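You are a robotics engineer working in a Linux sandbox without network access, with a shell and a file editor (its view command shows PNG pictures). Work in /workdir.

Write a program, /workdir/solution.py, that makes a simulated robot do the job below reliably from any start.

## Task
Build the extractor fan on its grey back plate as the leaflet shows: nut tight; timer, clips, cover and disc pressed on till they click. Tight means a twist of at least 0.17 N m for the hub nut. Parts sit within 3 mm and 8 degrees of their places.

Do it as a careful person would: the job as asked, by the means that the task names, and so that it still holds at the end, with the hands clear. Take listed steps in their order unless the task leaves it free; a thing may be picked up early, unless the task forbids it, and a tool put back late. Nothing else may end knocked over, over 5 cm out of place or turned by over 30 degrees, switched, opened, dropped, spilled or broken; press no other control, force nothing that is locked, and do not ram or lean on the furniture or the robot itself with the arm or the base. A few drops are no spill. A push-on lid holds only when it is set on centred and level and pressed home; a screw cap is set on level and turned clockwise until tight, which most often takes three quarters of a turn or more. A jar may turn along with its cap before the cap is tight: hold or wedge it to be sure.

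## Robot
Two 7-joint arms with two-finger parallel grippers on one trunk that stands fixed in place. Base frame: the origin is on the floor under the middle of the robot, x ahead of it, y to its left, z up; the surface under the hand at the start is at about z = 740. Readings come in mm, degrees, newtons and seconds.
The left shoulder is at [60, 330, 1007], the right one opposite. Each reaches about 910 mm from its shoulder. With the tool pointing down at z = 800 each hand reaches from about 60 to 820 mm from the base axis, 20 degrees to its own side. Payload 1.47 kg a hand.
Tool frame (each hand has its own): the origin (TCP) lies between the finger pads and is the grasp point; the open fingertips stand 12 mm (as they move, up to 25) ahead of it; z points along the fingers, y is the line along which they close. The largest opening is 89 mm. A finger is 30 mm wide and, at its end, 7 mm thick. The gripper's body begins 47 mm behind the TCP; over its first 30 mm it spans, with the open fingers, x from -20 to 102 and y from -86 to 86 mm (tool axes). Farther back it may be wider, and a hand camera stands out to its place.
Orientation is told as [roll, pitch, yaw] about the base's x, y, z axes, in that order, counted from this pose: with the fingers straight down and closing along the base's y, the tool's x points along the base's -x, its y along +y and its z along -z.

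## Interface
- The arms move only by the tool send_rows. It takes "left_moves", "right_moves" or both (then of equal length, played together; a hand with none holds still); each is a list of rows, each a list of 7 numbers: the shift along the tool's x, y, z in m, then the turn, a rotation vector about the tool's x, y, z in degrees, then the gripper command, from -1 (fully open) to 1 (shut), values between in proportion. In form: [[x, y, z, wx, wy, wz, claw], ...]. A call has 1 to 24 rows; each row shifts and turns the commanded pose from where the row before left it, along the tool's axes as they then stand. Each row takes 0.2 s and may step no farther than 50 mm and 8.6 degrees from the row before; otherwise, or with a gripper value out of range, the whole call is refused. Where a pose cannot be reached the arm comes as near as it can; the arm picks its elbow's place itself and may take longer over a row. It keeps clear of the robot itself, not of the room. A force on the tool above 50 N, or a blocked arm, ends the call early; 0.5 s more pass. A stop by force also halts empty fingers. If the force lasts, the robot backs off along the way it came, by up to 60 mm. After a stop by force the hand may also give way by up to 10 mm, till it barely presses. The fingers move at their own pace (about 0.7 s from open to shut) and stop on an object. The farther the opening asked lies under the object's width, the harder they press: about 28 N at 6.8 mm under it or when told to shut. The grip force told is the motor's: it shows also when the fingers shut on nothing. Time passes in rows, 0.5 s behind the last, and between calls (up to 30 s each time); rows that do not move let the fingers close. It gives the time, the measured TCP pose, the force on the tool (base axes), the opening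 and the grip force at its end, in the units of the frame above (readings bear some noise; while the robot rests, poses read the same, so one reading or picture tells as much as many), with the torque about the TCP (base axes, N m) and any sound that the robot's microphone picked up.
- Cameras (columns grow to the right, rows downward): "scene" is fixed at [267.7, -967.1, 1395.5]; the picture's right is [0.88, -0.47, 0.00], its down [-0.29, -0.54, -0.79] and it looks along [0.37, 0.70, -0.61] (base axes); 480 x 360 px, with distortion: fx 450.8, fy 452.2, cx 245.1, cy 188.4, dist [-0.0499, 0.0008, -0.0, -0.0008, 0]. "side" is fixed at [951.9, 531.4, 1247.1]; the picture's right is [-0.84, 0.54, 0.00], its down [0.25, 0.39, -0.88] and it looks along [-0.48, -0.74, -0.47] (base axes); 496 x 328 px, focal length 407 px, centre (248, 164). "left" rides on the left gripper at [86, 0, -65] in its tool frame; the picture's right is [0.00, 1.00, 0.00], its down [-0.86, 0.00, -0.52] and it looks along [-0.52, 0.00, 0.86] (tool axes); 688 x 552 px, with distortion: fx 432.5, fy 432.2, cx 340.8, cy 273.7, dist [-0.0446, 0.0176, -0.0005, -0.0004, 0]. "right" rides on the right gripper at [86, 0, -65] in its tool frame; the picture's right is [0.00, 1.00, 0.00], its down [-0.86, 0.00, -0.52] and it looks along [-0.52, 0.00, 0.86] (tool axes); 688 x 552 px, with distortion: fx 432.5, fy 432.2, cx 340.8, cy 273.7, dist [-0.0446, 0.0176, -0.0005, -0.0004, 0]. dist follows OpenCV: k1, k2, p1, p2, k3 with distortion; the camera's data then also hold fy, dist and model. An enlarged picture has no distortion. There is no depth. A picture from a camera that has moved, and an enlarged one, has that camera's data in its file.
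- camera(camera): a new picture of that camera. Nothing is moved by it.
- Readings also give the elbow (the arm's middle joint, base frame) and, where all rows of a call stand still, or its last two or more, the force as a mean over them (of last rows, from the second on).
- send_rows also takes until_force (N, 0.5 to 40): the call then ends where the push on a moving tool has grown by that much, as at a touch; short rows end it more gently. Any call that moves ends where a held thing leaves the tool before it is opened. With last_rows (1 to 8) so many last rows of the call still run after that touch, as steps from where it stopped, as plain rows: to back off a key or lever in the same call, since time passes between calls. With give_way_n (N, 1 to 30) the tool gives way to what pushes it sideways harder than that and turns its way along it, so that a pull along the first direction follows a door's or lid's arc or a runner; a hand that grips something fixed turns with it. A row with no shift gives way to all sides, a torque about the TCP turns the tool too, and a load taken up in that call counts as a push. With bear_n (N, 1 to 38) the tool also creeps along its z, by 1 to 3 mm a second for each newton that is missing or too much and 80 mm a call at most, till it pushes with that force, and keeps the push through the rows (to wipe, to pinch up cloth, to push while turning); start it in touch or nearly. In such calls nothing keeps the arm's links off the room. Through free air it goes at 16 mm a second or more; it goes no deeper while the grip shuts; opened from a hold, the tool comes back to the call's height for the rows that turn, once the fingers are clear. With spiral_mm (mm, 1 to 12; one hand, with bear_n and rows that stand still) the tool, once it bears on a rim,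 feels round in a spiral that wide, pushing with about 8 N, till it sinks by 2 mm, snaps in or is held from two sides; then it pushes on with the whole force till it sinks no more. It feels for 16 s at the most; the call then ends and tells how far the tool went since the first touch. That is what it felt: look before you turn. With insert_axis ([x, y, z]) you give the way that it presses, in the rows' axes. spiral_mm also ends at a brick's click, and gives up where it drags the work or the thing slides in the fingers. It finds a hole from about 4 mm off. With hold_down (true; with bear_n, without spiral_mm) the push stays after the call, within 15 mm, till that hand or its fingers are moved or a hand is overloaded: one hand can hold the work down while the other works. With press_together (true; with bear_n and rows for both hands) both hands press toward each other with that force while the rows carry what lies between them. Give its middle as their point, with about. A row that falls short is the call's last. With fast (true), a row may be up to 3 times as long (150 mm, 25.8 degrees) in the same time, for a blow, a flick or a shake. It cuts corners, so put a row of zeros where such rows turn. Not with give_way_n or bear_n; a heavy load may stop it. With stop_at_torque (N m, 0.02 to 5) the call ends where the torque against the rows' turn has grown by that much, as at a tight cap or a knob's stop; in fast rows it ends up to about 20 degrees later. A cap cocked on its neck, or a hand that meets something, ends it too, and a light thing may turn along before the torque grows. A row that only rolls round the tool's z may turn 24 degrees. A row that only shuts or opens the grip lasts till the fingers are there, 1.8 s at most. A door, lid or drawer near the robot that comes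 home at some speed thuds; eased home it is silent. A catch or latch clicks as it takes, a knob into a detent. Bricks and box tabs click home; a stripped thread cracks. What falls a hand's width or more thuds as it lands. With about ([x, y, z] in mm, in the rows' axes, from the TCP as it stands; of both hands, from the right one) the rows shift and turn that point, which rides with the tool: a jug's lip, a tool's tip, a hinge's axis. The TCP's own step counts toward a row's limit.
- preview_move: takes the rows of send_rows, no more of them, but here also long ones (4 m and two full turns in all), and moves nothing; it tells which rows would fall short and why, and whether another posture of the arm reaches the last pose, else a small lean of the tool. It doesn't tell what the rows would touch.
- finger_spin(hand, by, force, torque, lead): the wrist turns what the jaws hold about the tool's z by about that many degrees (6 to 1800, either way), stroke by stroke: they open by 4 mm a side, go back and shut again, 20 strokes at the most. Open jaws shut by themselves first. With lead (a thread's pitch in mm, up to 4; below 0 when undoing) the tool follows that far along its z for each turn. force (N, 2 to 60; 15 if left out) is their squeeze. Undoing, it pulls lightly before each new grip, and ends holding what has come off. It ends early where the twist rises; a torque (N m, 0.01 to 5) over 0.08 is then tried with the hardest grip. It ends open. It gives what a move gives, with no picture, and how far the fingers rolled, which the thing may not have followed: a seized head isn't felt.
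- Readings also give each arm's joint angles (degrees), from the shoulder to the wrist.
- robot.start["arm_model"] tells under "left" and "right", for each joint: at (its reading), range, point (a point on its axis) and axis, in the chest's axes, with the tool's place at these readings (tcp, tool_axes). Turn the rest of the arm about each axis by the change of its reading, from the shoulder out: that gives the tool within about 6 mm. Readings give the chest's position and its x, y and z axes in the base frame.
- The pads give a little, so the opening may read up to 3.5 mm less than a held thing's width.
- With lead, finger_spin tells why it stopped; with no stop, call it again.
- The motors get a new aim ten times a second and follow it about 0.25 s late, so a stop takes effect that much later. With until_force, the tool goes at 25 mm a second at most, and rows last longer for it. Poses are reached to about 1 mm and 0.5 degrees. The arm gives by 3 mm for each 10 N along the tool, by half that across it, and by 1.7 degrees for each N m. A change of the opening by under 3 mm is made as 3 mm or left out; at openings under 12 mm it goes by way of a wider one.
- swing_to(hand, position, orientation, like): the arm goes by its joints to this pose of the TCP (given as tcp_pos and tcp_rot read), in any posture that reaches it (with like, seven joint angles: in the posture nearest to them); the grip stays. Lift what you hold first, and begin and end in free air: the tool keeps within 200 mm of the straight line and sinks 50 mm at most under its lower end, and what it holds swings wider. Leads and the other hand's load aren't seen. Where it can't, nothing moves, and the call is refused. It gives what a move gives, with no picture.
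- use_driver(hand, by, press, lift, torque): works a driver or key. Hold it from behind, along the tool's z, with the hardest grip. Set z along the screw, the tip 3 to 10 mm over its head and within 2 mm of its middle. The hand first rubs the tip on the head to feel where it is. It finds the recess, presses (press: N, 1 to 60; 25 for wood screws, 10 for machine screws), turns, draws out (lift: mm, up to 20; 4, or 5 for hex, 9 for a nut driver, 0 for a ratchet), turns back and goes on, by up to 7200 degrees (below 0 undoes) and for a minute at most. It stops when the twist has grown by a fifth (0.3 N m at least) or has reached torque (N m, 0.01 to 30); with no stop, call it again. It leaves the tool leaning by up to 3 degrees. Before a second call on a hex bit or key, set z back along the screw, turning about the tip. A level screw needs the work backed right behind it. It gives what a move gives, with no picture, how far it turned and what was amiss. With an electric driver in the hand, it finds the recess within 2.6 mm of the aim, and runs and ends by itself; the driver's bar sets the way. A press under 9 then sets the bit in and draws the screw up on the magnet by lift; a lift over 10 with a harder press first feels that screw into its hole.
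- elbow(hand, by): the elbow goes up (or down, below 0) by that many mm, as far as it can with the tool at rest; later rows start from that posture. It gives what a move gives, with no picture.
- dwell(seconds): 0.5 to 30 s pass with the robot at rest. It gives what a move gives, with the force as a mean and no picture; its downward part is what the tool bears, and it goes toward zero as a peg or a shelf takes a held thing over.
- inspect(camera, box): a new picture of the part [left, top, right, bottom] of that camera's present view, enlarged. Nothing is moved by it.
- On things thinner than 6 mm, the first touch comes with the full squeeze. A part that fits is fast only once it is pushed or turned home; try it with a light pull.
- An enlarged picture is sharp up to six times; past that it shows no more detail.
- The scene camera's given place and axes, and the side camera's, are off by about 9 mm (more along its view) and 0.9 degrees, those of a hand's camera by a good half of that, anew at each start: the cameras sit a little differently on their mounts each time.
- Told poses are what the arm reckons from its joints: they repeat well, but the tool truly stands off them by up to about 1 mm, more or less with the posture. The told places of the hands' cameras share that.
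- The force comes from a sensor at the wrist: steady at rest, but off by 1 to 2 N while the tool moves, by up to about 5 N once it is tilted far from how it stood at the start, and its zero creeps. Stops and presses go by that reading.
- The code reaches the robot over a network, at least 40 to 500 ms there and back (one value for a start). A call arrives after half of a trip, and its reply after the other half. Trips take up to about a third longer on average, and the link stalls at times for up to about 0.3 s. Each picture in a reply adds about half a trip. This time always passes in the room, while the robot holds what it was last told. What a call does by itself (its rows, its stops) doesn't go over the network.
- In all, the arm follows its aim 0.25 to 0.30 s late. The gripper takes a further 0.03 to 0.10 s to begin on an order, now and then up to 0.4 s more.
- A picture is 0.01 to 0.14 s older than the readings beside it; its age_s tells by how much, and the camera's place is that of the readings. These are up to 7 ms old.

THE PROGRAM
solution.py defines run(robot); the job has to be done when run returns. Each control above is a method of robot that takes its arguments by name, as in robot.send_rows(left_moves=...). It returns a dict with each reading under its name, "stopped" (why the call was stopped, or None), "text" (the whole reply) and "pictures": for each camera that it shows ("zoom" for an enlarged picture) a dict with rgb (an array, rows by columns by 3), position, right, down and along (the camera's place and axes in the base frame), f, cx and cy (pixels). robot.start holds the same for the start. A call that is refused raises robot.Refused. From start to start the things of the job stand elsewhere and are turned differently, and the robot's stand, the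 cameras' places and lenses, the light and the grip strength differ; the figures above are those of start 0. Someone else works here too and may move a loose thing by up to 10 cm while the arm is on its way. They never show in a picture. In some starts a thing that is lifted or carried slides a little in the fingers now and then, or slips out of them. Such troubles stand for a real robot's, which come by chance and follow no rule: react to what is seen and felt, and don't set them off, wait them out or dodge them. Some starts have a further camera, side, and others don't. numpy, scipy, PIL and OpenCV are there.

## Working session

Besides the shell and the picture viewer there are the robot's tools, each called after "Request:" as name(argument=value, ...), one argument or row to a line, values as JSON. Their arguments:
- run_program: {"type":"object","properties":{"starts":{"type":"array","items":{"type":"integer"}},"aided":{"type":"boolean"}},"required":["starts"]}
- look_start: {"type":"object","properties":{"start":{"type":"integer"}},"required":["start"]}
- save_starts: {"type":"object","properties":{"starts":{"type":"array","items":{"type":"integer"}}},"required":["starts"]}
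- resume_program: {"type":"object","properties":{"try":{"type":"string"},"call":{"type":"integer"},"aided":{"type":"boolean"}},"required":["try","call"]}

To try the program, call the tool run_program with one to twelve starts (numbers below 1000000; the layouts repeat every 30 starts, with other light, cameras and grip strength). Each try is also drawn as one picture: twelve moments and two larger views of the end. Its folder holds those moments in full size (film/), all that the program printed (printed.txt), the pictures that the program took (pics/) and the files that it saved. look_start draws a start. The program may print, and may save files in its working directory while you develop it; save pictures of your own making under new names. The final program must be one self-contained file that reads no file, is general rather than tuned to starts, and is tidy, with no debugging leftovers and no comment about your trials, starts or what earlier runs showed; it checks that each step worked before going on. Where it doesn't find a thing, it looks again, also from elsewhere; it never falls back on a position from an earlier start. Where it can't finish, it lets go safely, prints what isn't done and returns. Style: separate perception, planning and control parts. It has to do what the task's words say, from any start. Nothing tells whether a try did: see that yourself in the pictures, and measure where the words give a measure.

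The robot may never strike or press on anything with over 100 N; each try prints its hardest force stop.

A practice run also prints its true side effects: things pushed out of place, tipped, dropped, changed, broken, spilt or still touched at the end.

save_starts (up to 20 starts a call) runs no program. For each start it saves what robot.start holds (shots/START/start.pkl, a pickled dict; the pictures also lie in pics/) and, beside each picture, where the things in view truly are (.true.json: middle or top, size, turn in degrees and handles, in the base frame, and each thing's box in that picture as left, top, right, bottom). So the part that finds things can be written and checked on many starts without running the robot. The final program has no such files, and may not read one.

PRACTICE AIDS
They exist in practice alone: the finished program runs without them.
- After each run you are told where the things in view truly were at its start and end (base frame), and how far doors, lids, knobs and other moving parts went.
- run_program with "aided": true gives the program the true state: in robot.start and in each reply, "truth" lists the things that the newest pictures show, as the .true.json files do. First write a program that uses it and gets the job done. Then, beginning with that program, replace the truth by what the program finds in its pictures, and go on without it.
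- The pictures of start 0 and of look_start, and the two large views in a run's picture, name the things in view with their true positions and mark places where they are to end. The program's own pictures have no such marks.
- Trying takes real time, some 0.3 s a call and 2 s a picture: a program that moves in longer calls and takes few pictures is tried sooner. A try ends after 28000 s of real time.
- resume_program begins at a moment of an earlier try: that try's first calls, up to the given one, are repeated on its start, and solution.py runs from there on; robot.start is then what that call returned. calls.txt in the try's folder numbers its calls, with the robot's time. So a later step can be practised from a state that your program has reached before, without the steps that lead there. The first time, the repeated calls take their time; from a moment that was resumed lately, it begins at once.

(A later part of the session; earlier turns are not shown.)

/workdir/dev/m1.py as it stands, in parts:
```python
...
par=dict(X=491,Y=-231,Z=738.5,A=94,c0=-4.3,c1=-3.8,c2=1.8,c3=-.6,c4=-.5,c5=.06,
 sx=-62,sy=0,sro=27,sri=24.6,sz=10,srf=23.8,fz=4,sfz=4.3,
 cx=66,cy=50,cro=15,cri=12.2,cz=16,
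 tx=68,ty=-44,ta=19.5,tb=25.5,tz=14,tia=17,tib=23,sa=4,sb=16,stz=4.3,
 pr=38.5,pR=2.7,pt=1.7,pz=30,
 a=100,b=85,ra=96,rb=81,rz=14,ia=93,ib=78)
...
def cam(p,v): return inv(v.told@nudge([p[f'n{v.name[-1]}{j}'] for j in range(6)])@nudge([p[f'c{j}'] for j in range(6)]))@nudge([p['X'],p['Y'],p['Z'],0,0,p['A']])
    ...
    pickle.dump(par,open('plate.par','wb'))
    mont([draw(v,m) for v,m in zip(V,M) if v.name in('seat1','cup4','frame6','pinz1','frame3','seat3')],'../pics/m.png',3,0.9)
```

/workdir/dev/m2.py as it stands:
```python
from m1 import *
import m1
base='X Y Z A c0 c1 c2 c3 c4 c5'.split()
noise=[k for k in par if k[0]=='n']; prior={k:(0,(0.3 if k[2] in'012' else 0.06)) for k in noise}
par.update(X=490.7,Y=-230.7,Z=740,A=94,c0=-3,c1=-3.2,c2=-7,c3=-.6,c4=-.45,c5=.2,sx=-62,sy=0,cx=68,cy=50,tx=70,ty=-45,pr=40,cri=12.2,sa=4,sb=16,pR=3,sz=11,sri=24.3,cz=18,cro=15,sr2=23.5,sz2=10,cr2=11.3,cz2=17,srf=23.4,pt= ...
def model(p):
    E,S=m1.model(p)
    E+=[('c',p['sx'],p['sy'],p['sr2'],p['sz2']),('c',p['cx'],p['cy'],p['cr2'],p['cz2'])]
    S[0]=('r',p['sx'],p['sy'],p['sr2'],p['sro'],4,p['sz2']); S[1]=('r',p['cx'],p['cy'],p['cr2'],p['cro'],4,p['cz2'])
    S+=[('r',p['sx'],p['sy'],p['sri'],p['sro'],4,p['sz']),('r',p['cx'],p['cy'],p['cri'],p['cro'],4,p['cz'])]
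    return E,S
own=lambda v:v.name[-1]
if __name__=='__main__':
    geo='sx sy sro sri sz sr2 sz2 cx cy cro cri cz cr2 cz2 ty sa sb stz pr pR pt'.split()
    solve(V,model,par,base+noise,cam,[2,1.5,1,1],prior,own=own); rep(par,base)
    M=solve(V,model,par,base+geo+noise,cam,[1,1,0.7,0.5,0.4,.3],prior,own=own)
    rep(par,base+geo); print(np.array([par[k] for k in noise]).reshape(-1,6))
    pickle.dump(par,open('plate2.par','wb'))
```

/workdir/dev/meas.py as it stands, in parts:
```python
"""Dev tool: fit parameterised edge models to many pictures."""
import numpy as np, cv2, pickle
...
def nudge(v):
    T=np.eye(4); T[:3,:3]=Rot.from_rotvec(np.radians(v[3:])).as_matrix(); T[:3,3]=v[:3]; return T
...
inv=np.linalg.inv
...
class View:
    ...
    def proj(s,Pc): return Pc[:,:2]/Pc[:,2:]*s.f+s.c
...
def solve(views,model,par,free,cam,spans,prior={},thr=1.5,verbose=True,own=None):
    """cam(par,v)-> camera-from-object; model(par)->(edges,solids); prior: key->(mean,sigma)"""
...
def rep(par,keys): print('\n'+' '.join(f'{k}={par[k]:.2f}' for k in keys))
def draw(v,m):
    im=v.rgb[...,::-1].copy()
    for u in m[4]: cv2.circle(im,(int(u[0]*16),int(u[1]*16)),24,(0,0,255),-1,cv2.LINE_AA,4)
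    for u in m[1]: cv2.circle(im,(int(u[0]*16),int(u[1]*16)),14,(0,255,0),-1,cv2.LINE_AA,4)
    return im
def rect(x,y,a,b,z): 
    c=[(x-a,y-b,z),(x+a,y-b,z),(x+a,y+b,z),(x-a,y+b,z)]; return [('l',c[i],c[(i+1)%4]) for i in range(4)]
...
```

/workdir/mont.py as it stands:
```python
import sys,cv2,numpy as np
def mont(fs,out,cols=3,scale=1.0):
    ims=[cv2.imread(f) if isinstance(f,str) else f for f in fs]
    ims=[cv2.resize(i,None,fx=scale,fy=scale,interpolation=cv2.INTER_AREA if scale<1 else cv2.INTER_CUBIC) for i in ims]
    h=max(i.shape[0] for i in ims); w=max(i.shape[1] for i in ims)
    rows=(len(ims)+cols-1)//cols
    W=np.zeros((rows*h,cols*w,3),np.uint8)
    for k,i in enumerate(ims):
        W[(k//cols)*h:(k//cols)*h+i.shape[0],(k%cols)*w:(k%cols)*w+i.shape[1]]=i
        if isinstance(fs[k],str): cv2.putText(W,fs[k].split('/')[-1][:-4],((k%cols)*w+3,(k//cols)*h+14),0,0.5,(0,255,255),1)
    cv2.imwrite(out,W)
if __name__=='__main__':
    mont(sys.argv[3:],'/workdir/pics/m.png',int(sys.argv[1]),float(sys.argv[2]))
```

```bash
cd /workdir/dev; cat > m3.py <<'E'
from m2 import *
par.update(pickle.load(open('plate2.par','rb')))
def section(views,Ts,pts,tang,us,zs,title,sc=20):
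    """pts(u,z)->(nu,nz,k,3)"""
    U,Zz=np.meshgrid(us,zs); P=pts(U[...,None],Zz[...,None]); acc=np.zeros(U.shape); cnt=0
    for v,T in zip(views,Ts):
        uv=v.proj(ap(T,P.reshape(-1,3))).astype(np.float32).reshape(-1,P.shape[2],2)
        gx=cv2.Sobel(v.im,cv2.CV_32F,1,0)/8; gy=cv2.Sobel(v.im,cv2.CV_32F,0,1)/8; g=np.sqrt((gx**2+gy**2).sum(2))
        s=cv2.remap(np.minimum(g,8),uv[...,0],uv[...,1],cv2.INTER_LINEAR).mean(1).reshape(U.shape); acc+=s
    im=cv2.applyColorMap((np.clip((acc-acc.min())/(acc.max()-acc.min()),0,1)**1.5*255).astype(np.uint8)[::-1],cv2.COLORMAP_INFERNO)
    im=cv2.resize(im,None,fx=sc*(us[1]-us[0]),fy=sc*(us[1]-us[0]))
    for u in np.arange(np.ceil(us[0]),us[-1],1):
        x=int((u-us[0])*sc); cv2.line(im,(x,0),(x,8 if u%2 else 14),(255,255,255))
        if u%2==0: cv2.putText(im,str(int(u)),(x-8,26),0,.4,(255,255,255))
    for z in np.arange(np.ceil(zs[0]),zs[-1],1):
        y=int((zs[-1]-z)*sc); cv2.line(im,(0,y),(8,y),(255,255,255))
        if z%2==0: cv2.putText(im,str(int(z)),(10,y+4),0,.4,(255,255,255))
    cv2.putText(im,title,(40,im.shape[0]-8),0,.5,(0,255,0)); return im
if __name__=='__main__':
    Ts=[cam(par,v) for v in V]; t=np.linspace(-1,1,15); zs=np.arange(-2,19,.1)
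    S=lambda a,b,c:np.stack(np.broadcast_arrays(a,b,c),-1)
    ims=[section(V,Ts,lambda u,z:S(-u,t*40,z),0,np.arange(86,104,.1),zs,'-x rim'),
     section(V,Ts,lambda u,z:S(u,t*30+20,z),0,np.arange(86,104,.1),zs,'+x rim'),
     section(V,Ts,lambda u,z:S(t*30+40,u,z),0,np.arange(71,89,.1),zs,'+y rim'),
     section(V,Ts,lambda u,z:S(70-u,-45+t*18,z),0,np.arange(10,28,.1),zs,'frame -x'),
     section(V,Ts,lambda u,z:S(70+t*13,-45+u,z),0,np.arange(16,34,.1),zs,'frame +y')]
    mont(ims,'../pics/m.png',5)
E
python3 m3.py
```

```text
Traceback (most recent call last):
  File "/workdir/dev/m3.py", line 22, in <module>
    ims=[section(V,Ts,lambda u,z:S(-u,t*40,z),0,np.arange(86,104,.1),zs,'-x rim'),
         ~~~~~~~^^^^^^^^^^^^^^^^^^^^^^^^^^^^^^^^^^^^^^^^^^^^^^^^^^^^^^^^^^^^^^^^^
  File "/workdir/dev/m3.py", line 9, in section
    s=cv2.remap(np.minimum(g,8),uv[...,0],uv[...,1],cv2.INTER_LINEAR).mean(1).reshape(U.shape); acc+=s
      ~~~~~~~~~^^^^^^^^^^^^^^^^^^^^^^^^^^^^^^^^^^^^^^^^^^^^^^^^^^^^^^
cv2.error: OpenCV(4.12.0) /io/opencv/modules/imgproc/src/imgwarp.cpp:1713: error: (-215:Assertion failed) dst.cols < SHRT_MAX && dst.rows < SHRT_MAX && src.cols < SHRT_MAX && src.rows < SHRT_MAX in function 'remap'
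```

View /workdir/pics/m.png

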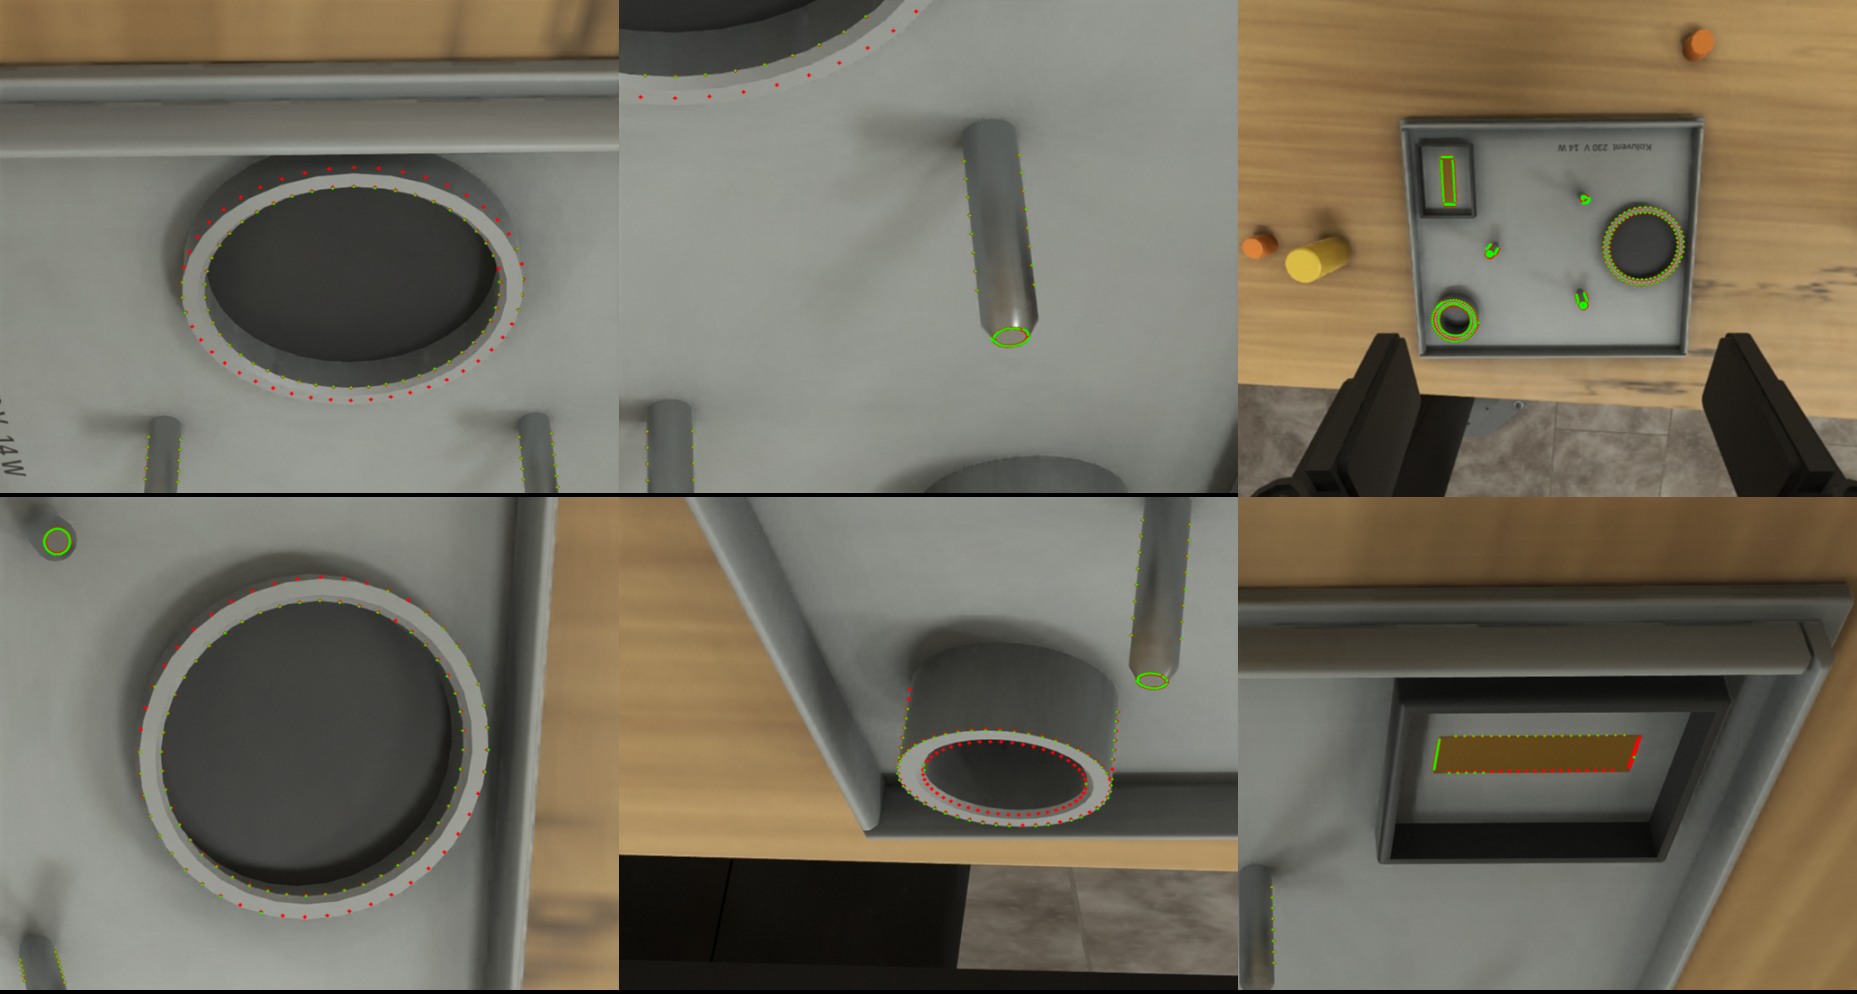

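```bash
cd /workdir/dev; sed -i 's/.astype(np.float32).reshape(-1,P.shape\[2\],2)/.astype(np.float32).reshape(U.shape[0],-1,2)/; s/cv2.INTER_LINEAR).mean(1).reshape(U.shape)/cv2.INTER_LINEAR).reshape(*U.shape,-1).mean(2)/' m3.py; python3 m3.py && echo ok
```

```text
ok
```

View /workdir/pics/m.png

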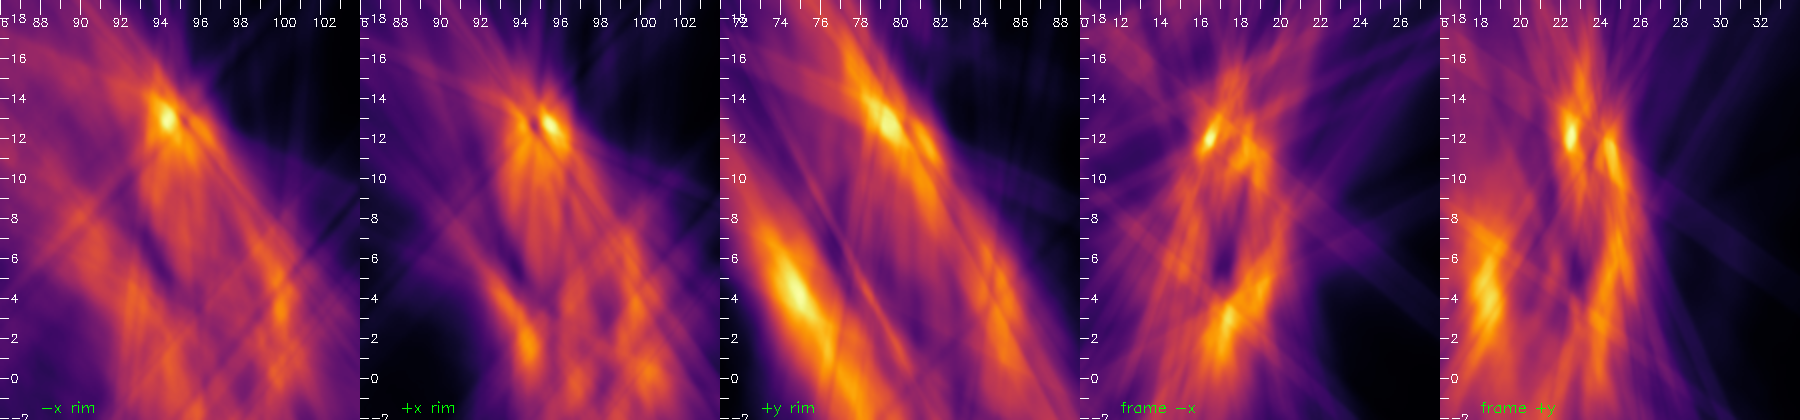

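```bash
cd /workdir/dev; cat > m4.py <<'E'
from meas import *
import sys; sys.path.insert(0,'..'); from mont import mont
D=pickle.load(open('../runs/007_start0/parts.pkl','rb'))
CAL={'right':[-3.76,-3.07,-7.01,-.47,-.53,.25],'left':[0,0,0,0,0,0]}
def lathe(prof): # list of (r,z) going up
    E=[];S=[]
    for i,(r,z) in enumerate(prof):
        E.append(('c',0,0,r,z))
        if i and z>prof[i-1][1]:
            if r==prof[i-1][0]: E.append(('w',0,0,r,prof[i-1][1],z))
            for k in range(3): S.append(('r',0,0,0,min(prof[i-1][0]+(r-prof[i-1][0])*k/3,prof[i-1][0]+(r-prof[i-1][0])*(k+1)/3),prof[i-1][1]+(z-prof[i-1][1])*k/3-.13*(k>0),prof[i-1][1]+(z-prof[i-1][1])*(k+1)/3+.13*(k<2)))
    return E,S
def add(a,E=[],S=[]): return a[0]+E,a[1]+S
def motor(p):
    E,S=lathe([(p['R'],0),(p['R'],p['b0']),(p['R'],p['b1']),(p['R'],p['h1']),(p['r2'],p['H']),(p['rs'],p['H']),(p['rs'],p['hs'])])
    E+=[('c',0,0,p['rt'],66),('w',0,0,p['rth'],p['hs'],63)]; S+=[('r',0,0,0,3.5,50,63)]
    for a in np.radians([0,120,240]):
        x,y=40*np.cos(a),40*np.sin(a); E+=[('c',x,y,p['re'],p['he']),('c',x,y,p['rh'],p['he'])]
        t=np.array([-np.sin(a),np.cos(a),0]); u=np.array([np.cos(a),np.sin(a),0])
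        for s in(-1,1): E+=[('l',tuple(u*23+t*s*p['wa']+[0,0,p['ha']]),tuple(u*33+t*s*p['wa']+[0,0,p['ha']]))]
    return E,S
def cover(p):
    E,S=lathe([(p['R'],p['H']),(p['R'],p['h1']),(p['r2'],102)])
    E+=rect(0,0,100,85,p['H'])+rect(0,0,100,85,0)+[('l',(a,b,0),(a,b,p['H'])) for a in(-100,100) for b in(-85,85)]
    return E,S+[('b',-100,100,-85,85,0,p['H'])]
parts={
'mount':([664,-190,0],dict(R=8,rh=3.4),lambda p:add(lathe([(p['R'],0),(p['R'],11)]),[('c',0,0,p['rh'],11)])),
'clip':([623,-313,0],dict(R=7.5,h1=11.5,r2=6.5),lambda p:lathe([(p['R'],0),(p['R'],p['h1']),(p['r2'],14)])),
'nut':([615,174,0],dict(R=12.2,rh=4.1),lambda p:add(lathe([(p['R'],0),(p['R'],12)]),[('c',0,0,p['rh'],12)])),
'cap':([476,-78,0],dict(R=11,h1=39,r2=10,r0=10,h0=1),lambda p:lathe([(p['r0'],0),(p['R'],p['h0']),(p['R'],p['h1']),(p['r2'],40)])),
'shutter':([426,47,63],dict(R=23,ri=20,hb=11,wb=1.2),lambda p:([('c',0,0,p['R'],0),('c',0,0,p['R'],20),('c',0,0,p['ri'],20),('w',0,0,p['R'],0,20)]+[('l',(-19,s*p['wb'],p['hb']),(19,s*p['wb'],p['hb'])) for s in(-1,1)],[('r',0,0,p['ri'],p['R'],0,20),('r',0,0,0,p['R'],0,8)])),
'disc':([428,-515,0],dict(R=28,h1=16,r2=26),lambda p:lathe([(p['R'],0),(p['R'],p['h1']),(p['r2'],18)])),
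'motor':([773,-96,-123],dict(R=22,b0=8,b1=15,h1=23,r2=20.5,H=25,rs=3.9,hs=53,rt=2,rth=3.8,re=8,rh=3.6,he=3,wa=4.5,ha=3),motor),
'imp':([542,68,0],dict(R=15,rh=4.3),lambda p:([('c',0,0,p['R'],27),('c',0,0,p['rh'],27),('w',0,0,p['R'],16,27)],[('r',0,0,0,p['R'],0,27)])),
'timer':([546,210,-12],dict(a=16,b=22,rd=5,hd=24.2,H=24,h0=1.5),lambda p:(rect(0,0,p['a'],p['b'],p['H'])+[('c',0,0,p['rd'],p['hd'])]+[('l',(s*p['a'],t*p['b'],2),(s*p['a'],t*p['b'],24)) for s in(-1,1) for t in(-1,1)],[('b',-p['a'],p['a'],-p['b'],p['b'],0,p['H'])])),
'cover':([591,-564,-86],dict(R=23,h1=100.5,r2=21.5,H=88),cover)}
def run(name):
    (X,Y,A),par,model=parts[name]; geo=list(par); par=dict(par,X=X,Y=Y,Z=740,A=A)
    L=[(n,h,c) for n,h,pi,ya,r,c in D if (n==name or name=='cover' and n=='boss') and not(n=='imp' and pi<0)]
    V=[View(c['pictures']['zoom'],'abcdefghijkl'[i]) for i,(n,h,c) in enumerate(L)]; hand=L[0][1]
    noise=[f'n{v.name}{j}' for v in V for j in range(3)]; par.update({k:0. for k in noise}); prior={k:(0,1.0 if hand=='right' else 4) for k in noise}
    cam=lambda p,v:inv(v.told@nudge(CAL[hand])@nudge([p[f'n{v.name}{j}'] for j in range(3)]+[0,0,0]))@nudge([p['X'],p['Y'],p['Z'],0,0,p['A']])
    own=lambda v:v.name
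    solve(V,model,par,['X','Y']+noise,cam,[4,3,3,2,1.5],prior,own=own,verbose=False)
    solve(V,model,par,['X','Y','A']+noise+geo,cam,[2,2,1.5,1,1,.7,.5,.4],dict(prior,**{k:(par[k],1.0) for k in geo}),own=own,verbose=False)
    M=solve(V,model,par,['X','Y','A']+noise+geo,cam,[.4],prior,own=own); rep(par,['X','Y','A']+geo)
    return [draw(v,m) for v,m in zip(V,M)],V,[cam(par,v) for v in V]
if __name__=='__main__':
    ims={}
    for n in parts: print(n,end=' '); ims[n]=run(n)[0]
    mont([ims['motor'][0],ims['motor'][1],ims['shutter'][1],ims['cover'][0],ims['cover'][4],ims['cover'][6]],'../pics/m.png',3,.9)
E
python3 m4.py
```

```text
mount 0.4 412 med 0.01; 
X=663.52 Y=-190.30 A=0.00 R=7.97 rh=3.41
clip 0.4 366 med 0.024; 
X=621.79 Y=-314.48 A=-0.00 R=7.44 h1=11.98 r2=6.73
nut 0.4 147 med 0.085; 
X=615.32 Y=175.44 A=-0.00 R=12.11 rh=4.38
cap 0.4 247 med 0.077; 
X=473.55 Y=-80.95 A=0.01 R=10.90 h1=38.87 r2=9.95 r0=7.86 h0=2.32
shutter 0.4 334 med 0.08; 
X=426.04 Y=47.00 A=63.07 R=22.79 ri=21.14 hb=10.69 wb=1.16
disc 0.4 319 med 0.021; 
X=428.32 Y=-514.82 A=0.00 R=27.94 h1=15.09 r2=25.94
motor 0.4 473 med 0.082; 
X=773.32 Y=-96.92 A=-122.08 R=22.62 b0=6.75 b1=15.19 h1=22.37 r2=22.67 H=22.45 rs=3.68 hs=52.88 rt=0.04 rth=3.61 re=7.66 rh=2.84 he=2.25 wa=5.57 ha=1.94
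imp 0.4 120 med 0.032; 
X=540.40 Y=65.58 A=0.00 R=14.93 rh=4.34
timer 0.4 342 med 0.031; 
X=542.39 Y=213.84 A=-11.96 a=16.54 b=22.93 rd=6.05 hd=24.65 H=24.54 h0=1.50
cover 0.4 1365 med 0.096; 
X=590.97 Y=-564.27 A=-85.67 R=22.03 h1=101.93 r2=22.03 H=88.17
```

View /workdir/pics/m.png

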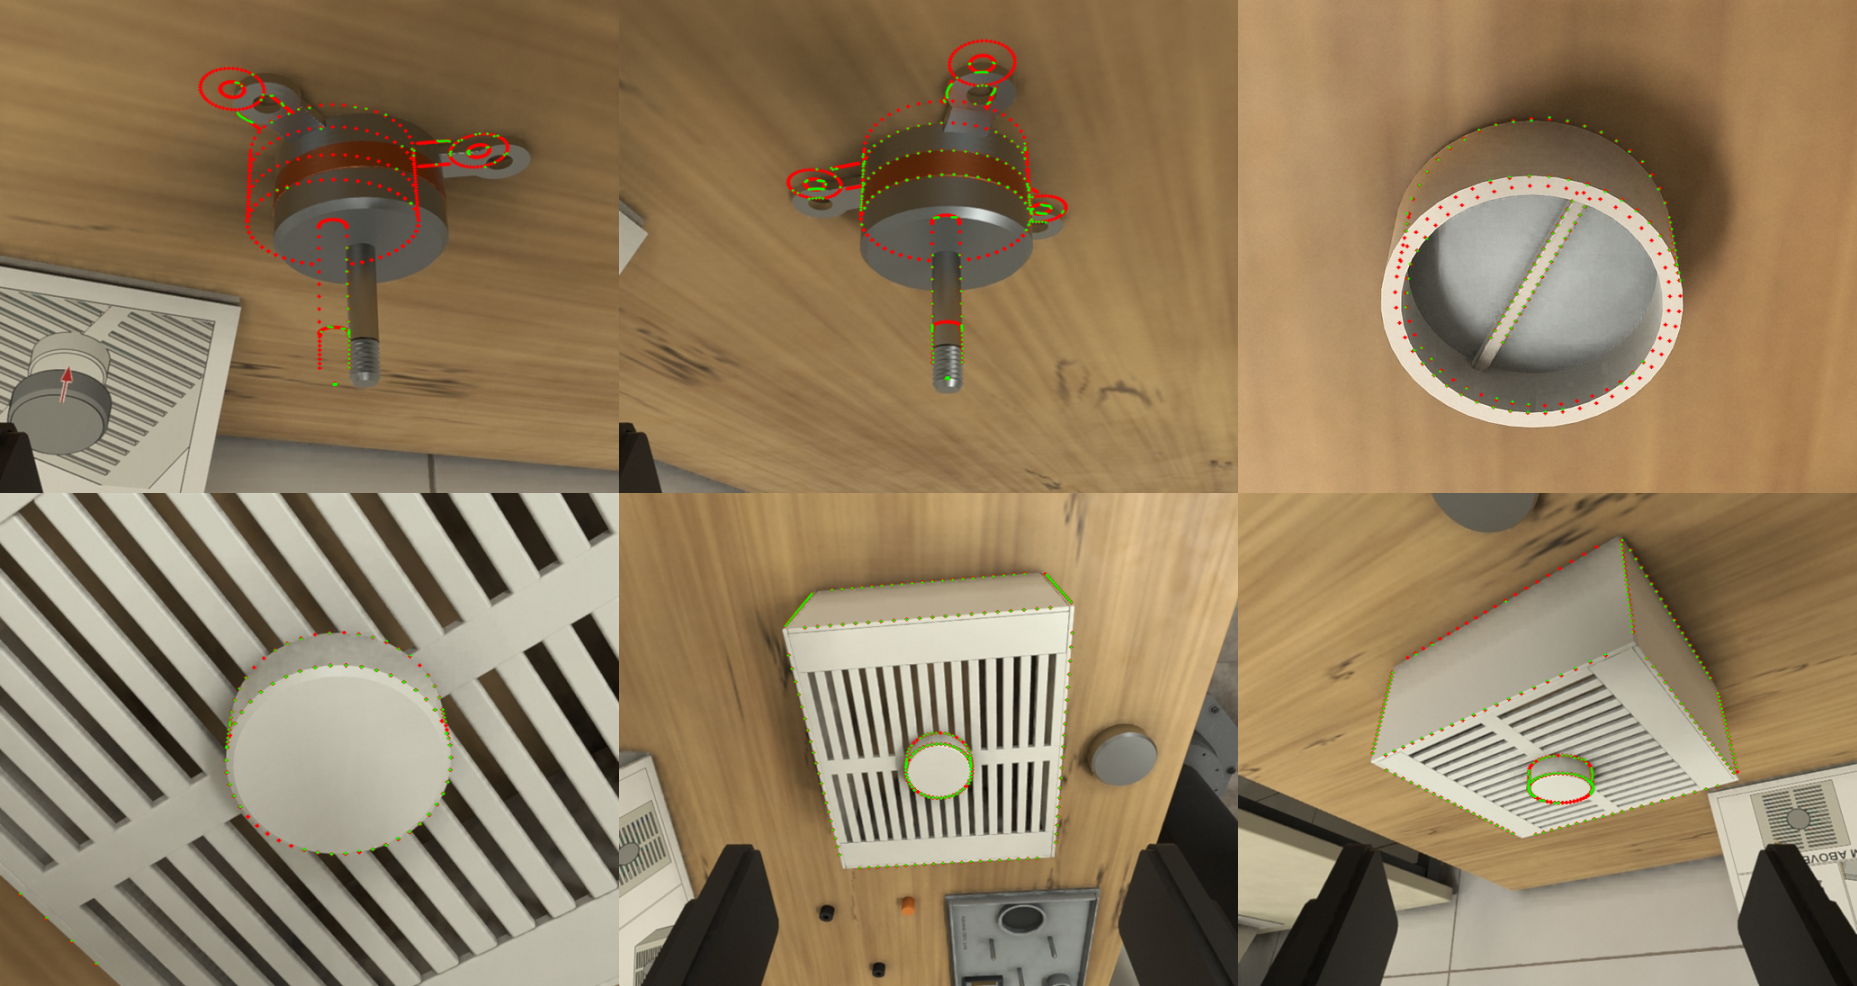

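```bash
cd /workdir/dev; cat > m5.py <<'E'
from m4 import *
import m4
# left calibration from the timer's white dot and the impeller
V=[(n,View(c['pictures']['zoom'],n)) for n,h,pi,ya,r,c in D if n=='timer']
_,Vt,Ts=run('timer')
def res(x): return np.concatenate([(inv(v.told@nudge(x))@[546,210,762,1]-T@[0,0,22,1])[:3] for v,T in zip(Vt,Ts)]+[x[3:]*3])
r=least_squares(res,np.zeros(6)); print(r.x,r.fun); CAL['left']=list(r.x)
parts['motor'][0][:2]=[778.2,-88]; parts['motor'][1].update(b0=8,b1=15,h1=23,H=24.5)
parts['cover'][1].update(R=22,r2=20.5,h1=100,H=87.5)
ims={}
for n in ['timer','nut','cap','shutter','motor','imp','cover']: print(n,end=' '); ims[n]=run(n)[0]
mont([ims['motor'][0],ims['motor'][1],ims['shutter'][1],ims['cap'][1],ims['nut'][1],ims['imp'][1]],'../pics/m.png',3,.9)
E
python3 m5.py
```

```text
0.4 342 med 0.031; 
X=542.39 Y=213.84 A=-11.96 a=16.54 b=22.93 rd=6.05 hd=24.65 H=24.54 h0=1.50
[ 2.39  1.37  1.04  0.05  0.   -0.  ] [ 0.28 -0.57 -2.76 -0.65  2.64  2.32  0.01 -1.24  9.83  0.36 -0.83 -9.4   0.16  0.01 -0.  ]
timer 0.4 315 med 0.031; 
X=544.93 Y=209.09 A=-12.15 a=15.85 b=21.98 rd=4.17 hd=23.86 H=23.65 h0=1.50
nut 0.4 129 med 0.112; 
X=614.67 Y=174.70 A=0.01 R=11.50 rh=4.29
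cap 0.4 150 med 0.077; 
X=474.89 Y=-76.30 A=-0.00 R=10.64 h1=36.73 r2=11.08 r0=8.84 h0=2.03
shutter 0.4 300 med 0.088; 
X=426.44 Y=45.85 A=63.09 R=22.60 ri=19.21 hb=11.64 wb=1.14
motor 0.4 1025 med 0.036; 
X=777.84 Y=-86.52 A=-122.34 R=23.97 b0=8.86 b1=16.50 h1=25.90 r2=20.50 H=24.50 rs=3.94 hs=54.86 rt=2.91 rth=3.77 re=8.52 rh=3.62 he=2.90 wa=6.14 ha=2.67
imp 0.4 133 med 0.031; 
X=541.14 Y=65.29 A=0.01 R=14.79 rh=4.30
cover 0.4 1359 med 0.085; 
X=591.18 Y=-564.08 A=-85.68 R=22.08 h1=100.42 r2=20.57 H=86.63
```

View /workdir/pics/m.png

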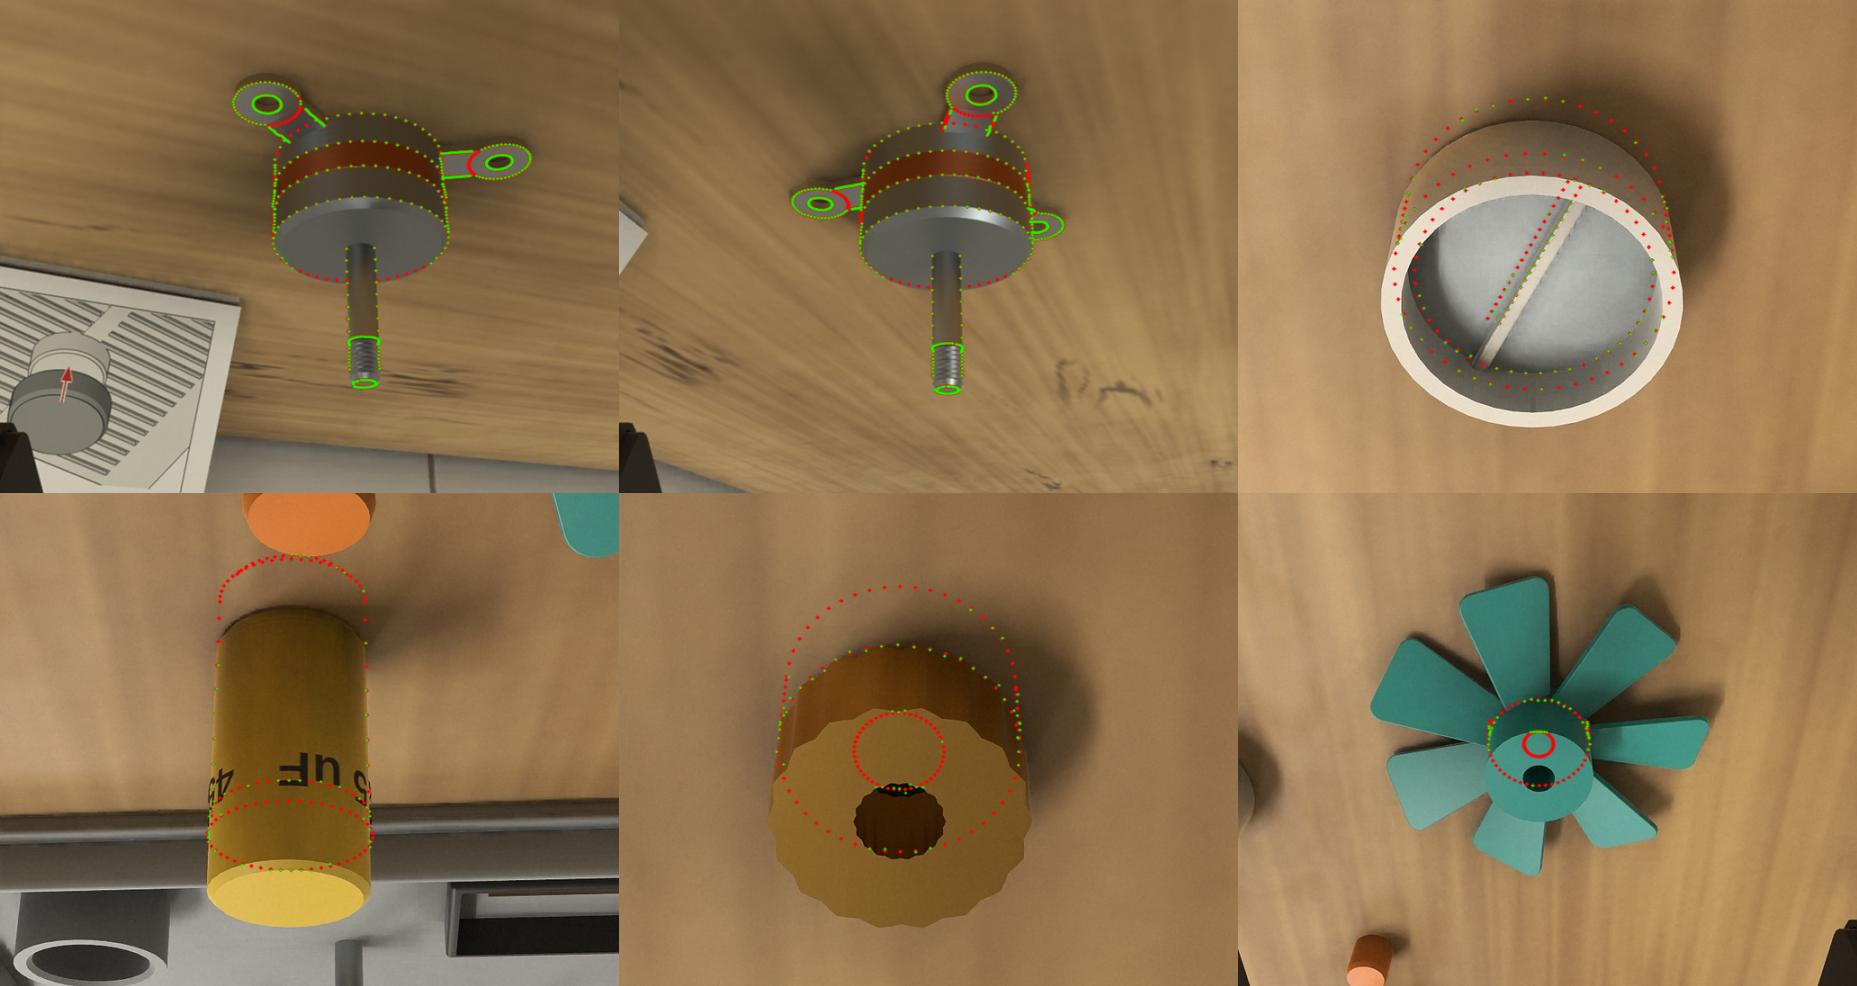

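```bash
cd /workdir; cat > /workdir/solution.py <<'E'
import numpy as np, cv2, pickle
from scipy.spatial.transform import Rotation as Rot
R0=np.diag([-1.,1,-1])
CAM=np.array([86.,0,-65]); AL=np.array([-0.516,0,0.8566])
def run(robot):
    out=[]
    def go(hand,p,pitch,yaw):
        sy=330 if hand=='left' else -330
        az=np.degrees(np.arctan2(p[1]-sy,p[0]-60))
        j7=(az+180-yaw+180)%360-180
        like=[20,10,0,115,0,60,j7]; like[0]=az*(1 if hand=='right' else -1)
        try:
            r=robot.swing_to(hand=hand,position=[float(x) for x in p],orientation=[0,pitch,yaw],like=like)
        except robot.Refused as e:
            print('refused',hand,p,e); return False
        return True
    def snap(hand,name,box=None,r=None):
        r=r or robot.dwell(seconds=0.5)
        c=robot.camera(camera=hand)['pictures'][hand] if box is None else robot.inspect(camera=hand,box=box)['pictures']['zoom']
        out.append((name,hand,r,c)); return r
    def survey(hand,ys):
        for k,(x,y) in enumerate([(330,ys[0]),(620,ys[0]),(620,ys[1]),(330,ys[1])]):
            if go(hand,[x-40,y,1085],31,180):
                r=snap(hand,f'survey{k}')
                if len(robot.start['pictures'])<0: print(hand,r[hand+'_joint angles'])
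    def fingers(hand,y):
        if go(hand,[480,y,900],0,90 if hand=='right' else -90):
            r=snap(hand,'fall')
            snap(hand,'fL',[0,330,276,552],r); snap(hand,'fR',[412,330,688,552],r)
            robot.send_rows(**{hand+'_moves':[[0,0,0,0,0,0,0.6]]})
            r=snap(hand,'fC',[200,300,490,532])
            robot.send_rows(**{hand+'_moves':[[0,0,0,0,0,0,-1]]})
            robot.send_rows(**{hand+'_moves':[[0,0,-0.04,0,0,0,-1]]*4})
    def plate(hand):
        P=np.array([t['centre'] for t in robot.start['truth'] if t['name']=='fan back plate'][0])
        for k,(pitch,yaw,d) in enumerate([(0,60,330),(31,180,300),(0,120,300),(-10,240,330),(31,180,420),(0,300,330)]):
            R=Rot.from_euler('xyz',[0,pitch,yaw],degrees=True).as_matrix()@R0
            if go(hand,P-R@(CAM+AL*d),pitch,yaw):
                h=150*432/d*0.9; snap(hand,f'plate{k}',[int(341-h*1.25),int(274-h),int(341+h*1.25),int(274+h)])
    go('right',[350,-420,1080],0,180)
    survey('left',(0,300)); fingers('left',200)
    go('left',[330,380,1100],0,180)
    survey('right',(-540,-230)); fingers('right',-100); plate('right')
    pickle.dump((out,robot.start['truth']),open('o.pkl','wb'))
E
```

```text
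(no output)
```

Request:
run_program(
  starts=[0,1],
  aided=true,
)

```text
start 0: the program ran to its end; ended at 90 s after 64 calls; force stops 0; side effects: none; picture: runs/011_start0/film.png
truly, at the start (base frame, mm): fan back plate middle [491.0, -231.0, 755.0], turned 94.0 degrees; motor mount middle [716.0, -299.0, 745.0], turned -142.0 degrees; motor mount middle [664.0, -190.0, 745.0], turned 135.0 degrees; motor mount middle [665.0, 21.0, 745.0], turned 61.0 degrees; fan motor middle [773.0, -96.0, 773.0], turned -123.0 degrees; impeller middle [542.0, 68.0, 753.0], turned -51.0 degrees; draught shutter middle [426.0, 47.0, 750.0], turned 63.0 degrees; capacitor middle [476.0, -78.0, 760.0], turned -160.0 degrees; push clip middle [670.0, -111.0, 747.0], turned 72.0 degrees; push clip middle [478.0, -29.0, 747.0], turned -42.0 degrees; push clip middle [623.0, -313.0, 747.0], turned -12.0 degrees; hub nut middle [615.0, 174.0, 746.0], turned 121.0 degrees; timer module middle [546.0, 210.0, 752.0], turned -12.0 degrees; grille cover middle [591.0, -564.0, 791.0], turned -86.0 degrees; trim disc middle [428.0, -515.0, 749.0], turned -66.0 degrees
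truly, at the end (base frame, mm): fan back plate middle [491.0, -231.0, 755.0], turned 94.0 degrees; motor mount middle [716.0, -299.0, 745.0], turned -142.0 degrees; motor mount middle [664.0, -190.0, 745.0], turned 135.0 degrees; motor mount middle [665.0, 21.0, 745.0], turned 61.0 degrees; fan motor middle [773.0, -96.0, 773.0], turned -123.0 degrees; impeller middle [542.0, 68.0, 753.0], turned -51.0 degrees; draught shutter middle [426.0, 47.0, 750.0], turned 63.0 degrees; capacitor middle [476.0, -78.0, 760.0], turned -160.0 degrees; push clip middle [670.0, -111.0, 747.0], turned 72.0 degrees; push clip middle [478.0, -29.0, 747.0], turned -42.0 degrees; push clip middle [623.0, -313.0, 747.0], turned -12.0 degrees; hub nut middle [615.0, 174.0, 746.0], turned 121.0 degrees; timer module middle [546.0, 210.0, 752.0], turned -12.0 degrees; grille cover middle [591.0, -564.0, 791.0], turned -86.0 degrees; trim disc middle [428.0, -515.0, 749.0], turned -66.0 degrees

start 1: the program ran to its end; ended at 80 s after 64 calls; force stops 0; side effects: none; picture: runs/011_start1/film.png
truly, at the start (base frame, mm): fan back plate middle [358.0, -197.0, 755.0], turned 6.0 degrees; motor mount middle [477.0, -59.0, 745.0], turned -155.0 degrees; motor mount middle [239.0, 64.0, 745.0], turned -125.0 degrees; motor mount middle [375.0, -37.0, 745.0], turned -38.0 degrees; fan motor middle [578.0, -166.0, 773.0], turned 80.0 degrees; impeller middle [542.0, 118.0, 753.0], turned -2.0 degrees; draught shutter middle [379.0, 158.0, 750.0], turned 38.0 degrees; capacitor middle [414.0, 82.0, 760.0], turned 177.0 degrees; push clip middle [328.0, -32.0, 747.0], turned -21.0 degrees; push clip middle [455.0, 185.0, 747.0], turned -117.0 degrees; push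 clip middle [426.0, 5.0, 747.0], turned -177.0 degrees; hub nut middle [271.0, 147.0, 746.0], turned -67.0 degrees; timer module middle [289.0, 232.0, 752.0], turned -19.0 degrees; grille cover middle [568.0, -525.0, 791.0], turned 173.0 degrees; trim disc middle [629.0, -296.0, 749.0], turned 0.0 degrees; leaflet middle [793.0, -39.0, 873.0], turned -96.0 degrees
truly, at the end (base frame, mm): fan back plate middle [358.0, -197.0, 755.0], turned 6.0 degrees; motor mount middle [477.0, -59.0, 745.0], turned -155.0 degrees; motor mount middle [239.0, 64.0, 745.0], turned -125.0 degrees; motor mount middle [375.0, -37.0, 745.0], turned -38.0 degrees; fan motor middle [578.0, -166.0, 773.0], turned 80.0 degrees; impeller middle [542.0, 118.0, 753.0], turned -2.0 degrees; draught shutter middle [379.0, 158.0, 750.0], turned 38.0 degrees; capacitor middle [414.0, 82.0, 760.0], turned 177.0 degrees; push clip middle [328.0, -32.0, 747.0], turned -21.0 degrees; push clip middle [455.0, 185.0, 747.0], turned -117.0 degrees; push clip middle [426.0, 5.0, 747.0], turned -177.0 degrees; hub nut middle [271.0, 147.0, 746.0], turned -67.0 degrees; timer module middle [289.0, 232.0, 752.0], turned -19.0 degrees; grille cover middle [568.0, -525.0, 791.0], turned 173.0 degrees; trim disc middle [629.0, -296.0, 749.0], turned 0.0 degrees
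```

```bash
cd /workdir; ls -d runs/*|tail -2; python3 - <<'E'
import pickle,glob
from mont import mont
D,T=pickle.load(open(sorted(glob.glob('runs/*_start1/o.pkl'))[-1],'rb'))
for n,h,r,c in D: print(n,h,r[h+'_joint angles'],end='; ')
mont([c['rgb'][...,::-1] for n,h,r,c in D if n[:3]=='sur'],'pics/m1.png',4,0.7)
mont([c['rgb'][...,::-1] for n,h,r,c in D if n in('fL','fR','fC') and h=='right'],'pics/m.png',3,0.95)
E
```

```text
runs/011_start0
runs/011_start1
survey0 left [-17.9, -68.5, 54.0, 128.4, 38.4, 72.8, 22.9]; survey1 left [93.8, 15.7, -63.2, 98.4, -3.9, 48.5, 36.4]; survey2 left [5.7, -13.9, -1.7, 124.3, -3.6, 38.7, 6.1]; survey3 left [13.0, -79.4, 0.6, 157.6, -6.5, 71.6, 13.7]; fall left [-14.2, 33.1, 46.4, 94.0, 153.9, -64.1, -51.0]; fL left [-14.2, 33.1, 46.4, 94.0, 153.9, -64.1, -51.0]; fR left [-14.2, 33.1, 46.4, 94.0, 153.9, -64.1, -51.0]; fC left [-14.2, 33.1, 46.4, 94.0, 153.9, -64.1, -51.0]; survey0 right [-61.7, -49.2, 0.4, 144.8, 29.1, 71.0, -67.9]; survey1 right [-11.6, -4.7, -13.7, 113.6, 16.9, 43.8, -34.9]; survey2 right [11.6, -11.7, 1.2, 121.7, -9.9, 40.2, 18.8]; survey3 right [38.8, -70.6, 1.1, 154.5, -19.0, 72.2, 41.3]; fall right [28.8, 6.1, -0.1, 121.3, 0.3, 52.5, 118.3]; fL right [28.8, 6.1, -0.1, 121.3, 0.3, 52.5, 118.3]; fR right [28.8, 6.1, -0.1, 121.3, 0.3, 52.5, 118.3]; fC right [28.8, 6.1, -0.1, 121.3, 0.3, 52.5, 118.3]; plate0 right [11.8, -43.3, 1.0, 152.0, 0.9, 71.3, 132.1]; plate1 right [54.0, -61.7, -14.4, 170.4, -43.1, 54.7, 65.6]; plate2 right [11.9, -24.2, 0.4, 143.8, 0.2, 60.2, 72.2]; plate3 right [30.6, 0.3, 5.1, 117.2, -4.3, 71.6, -22.6]; plate4 right [45.1, -60.5, -1.9, 152.7, -24.9, 66.3, 49.7]; plate5 right [40.7, -28.2, -1.6, 142.5, -0.9, 65.6, -80.2]; 
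```

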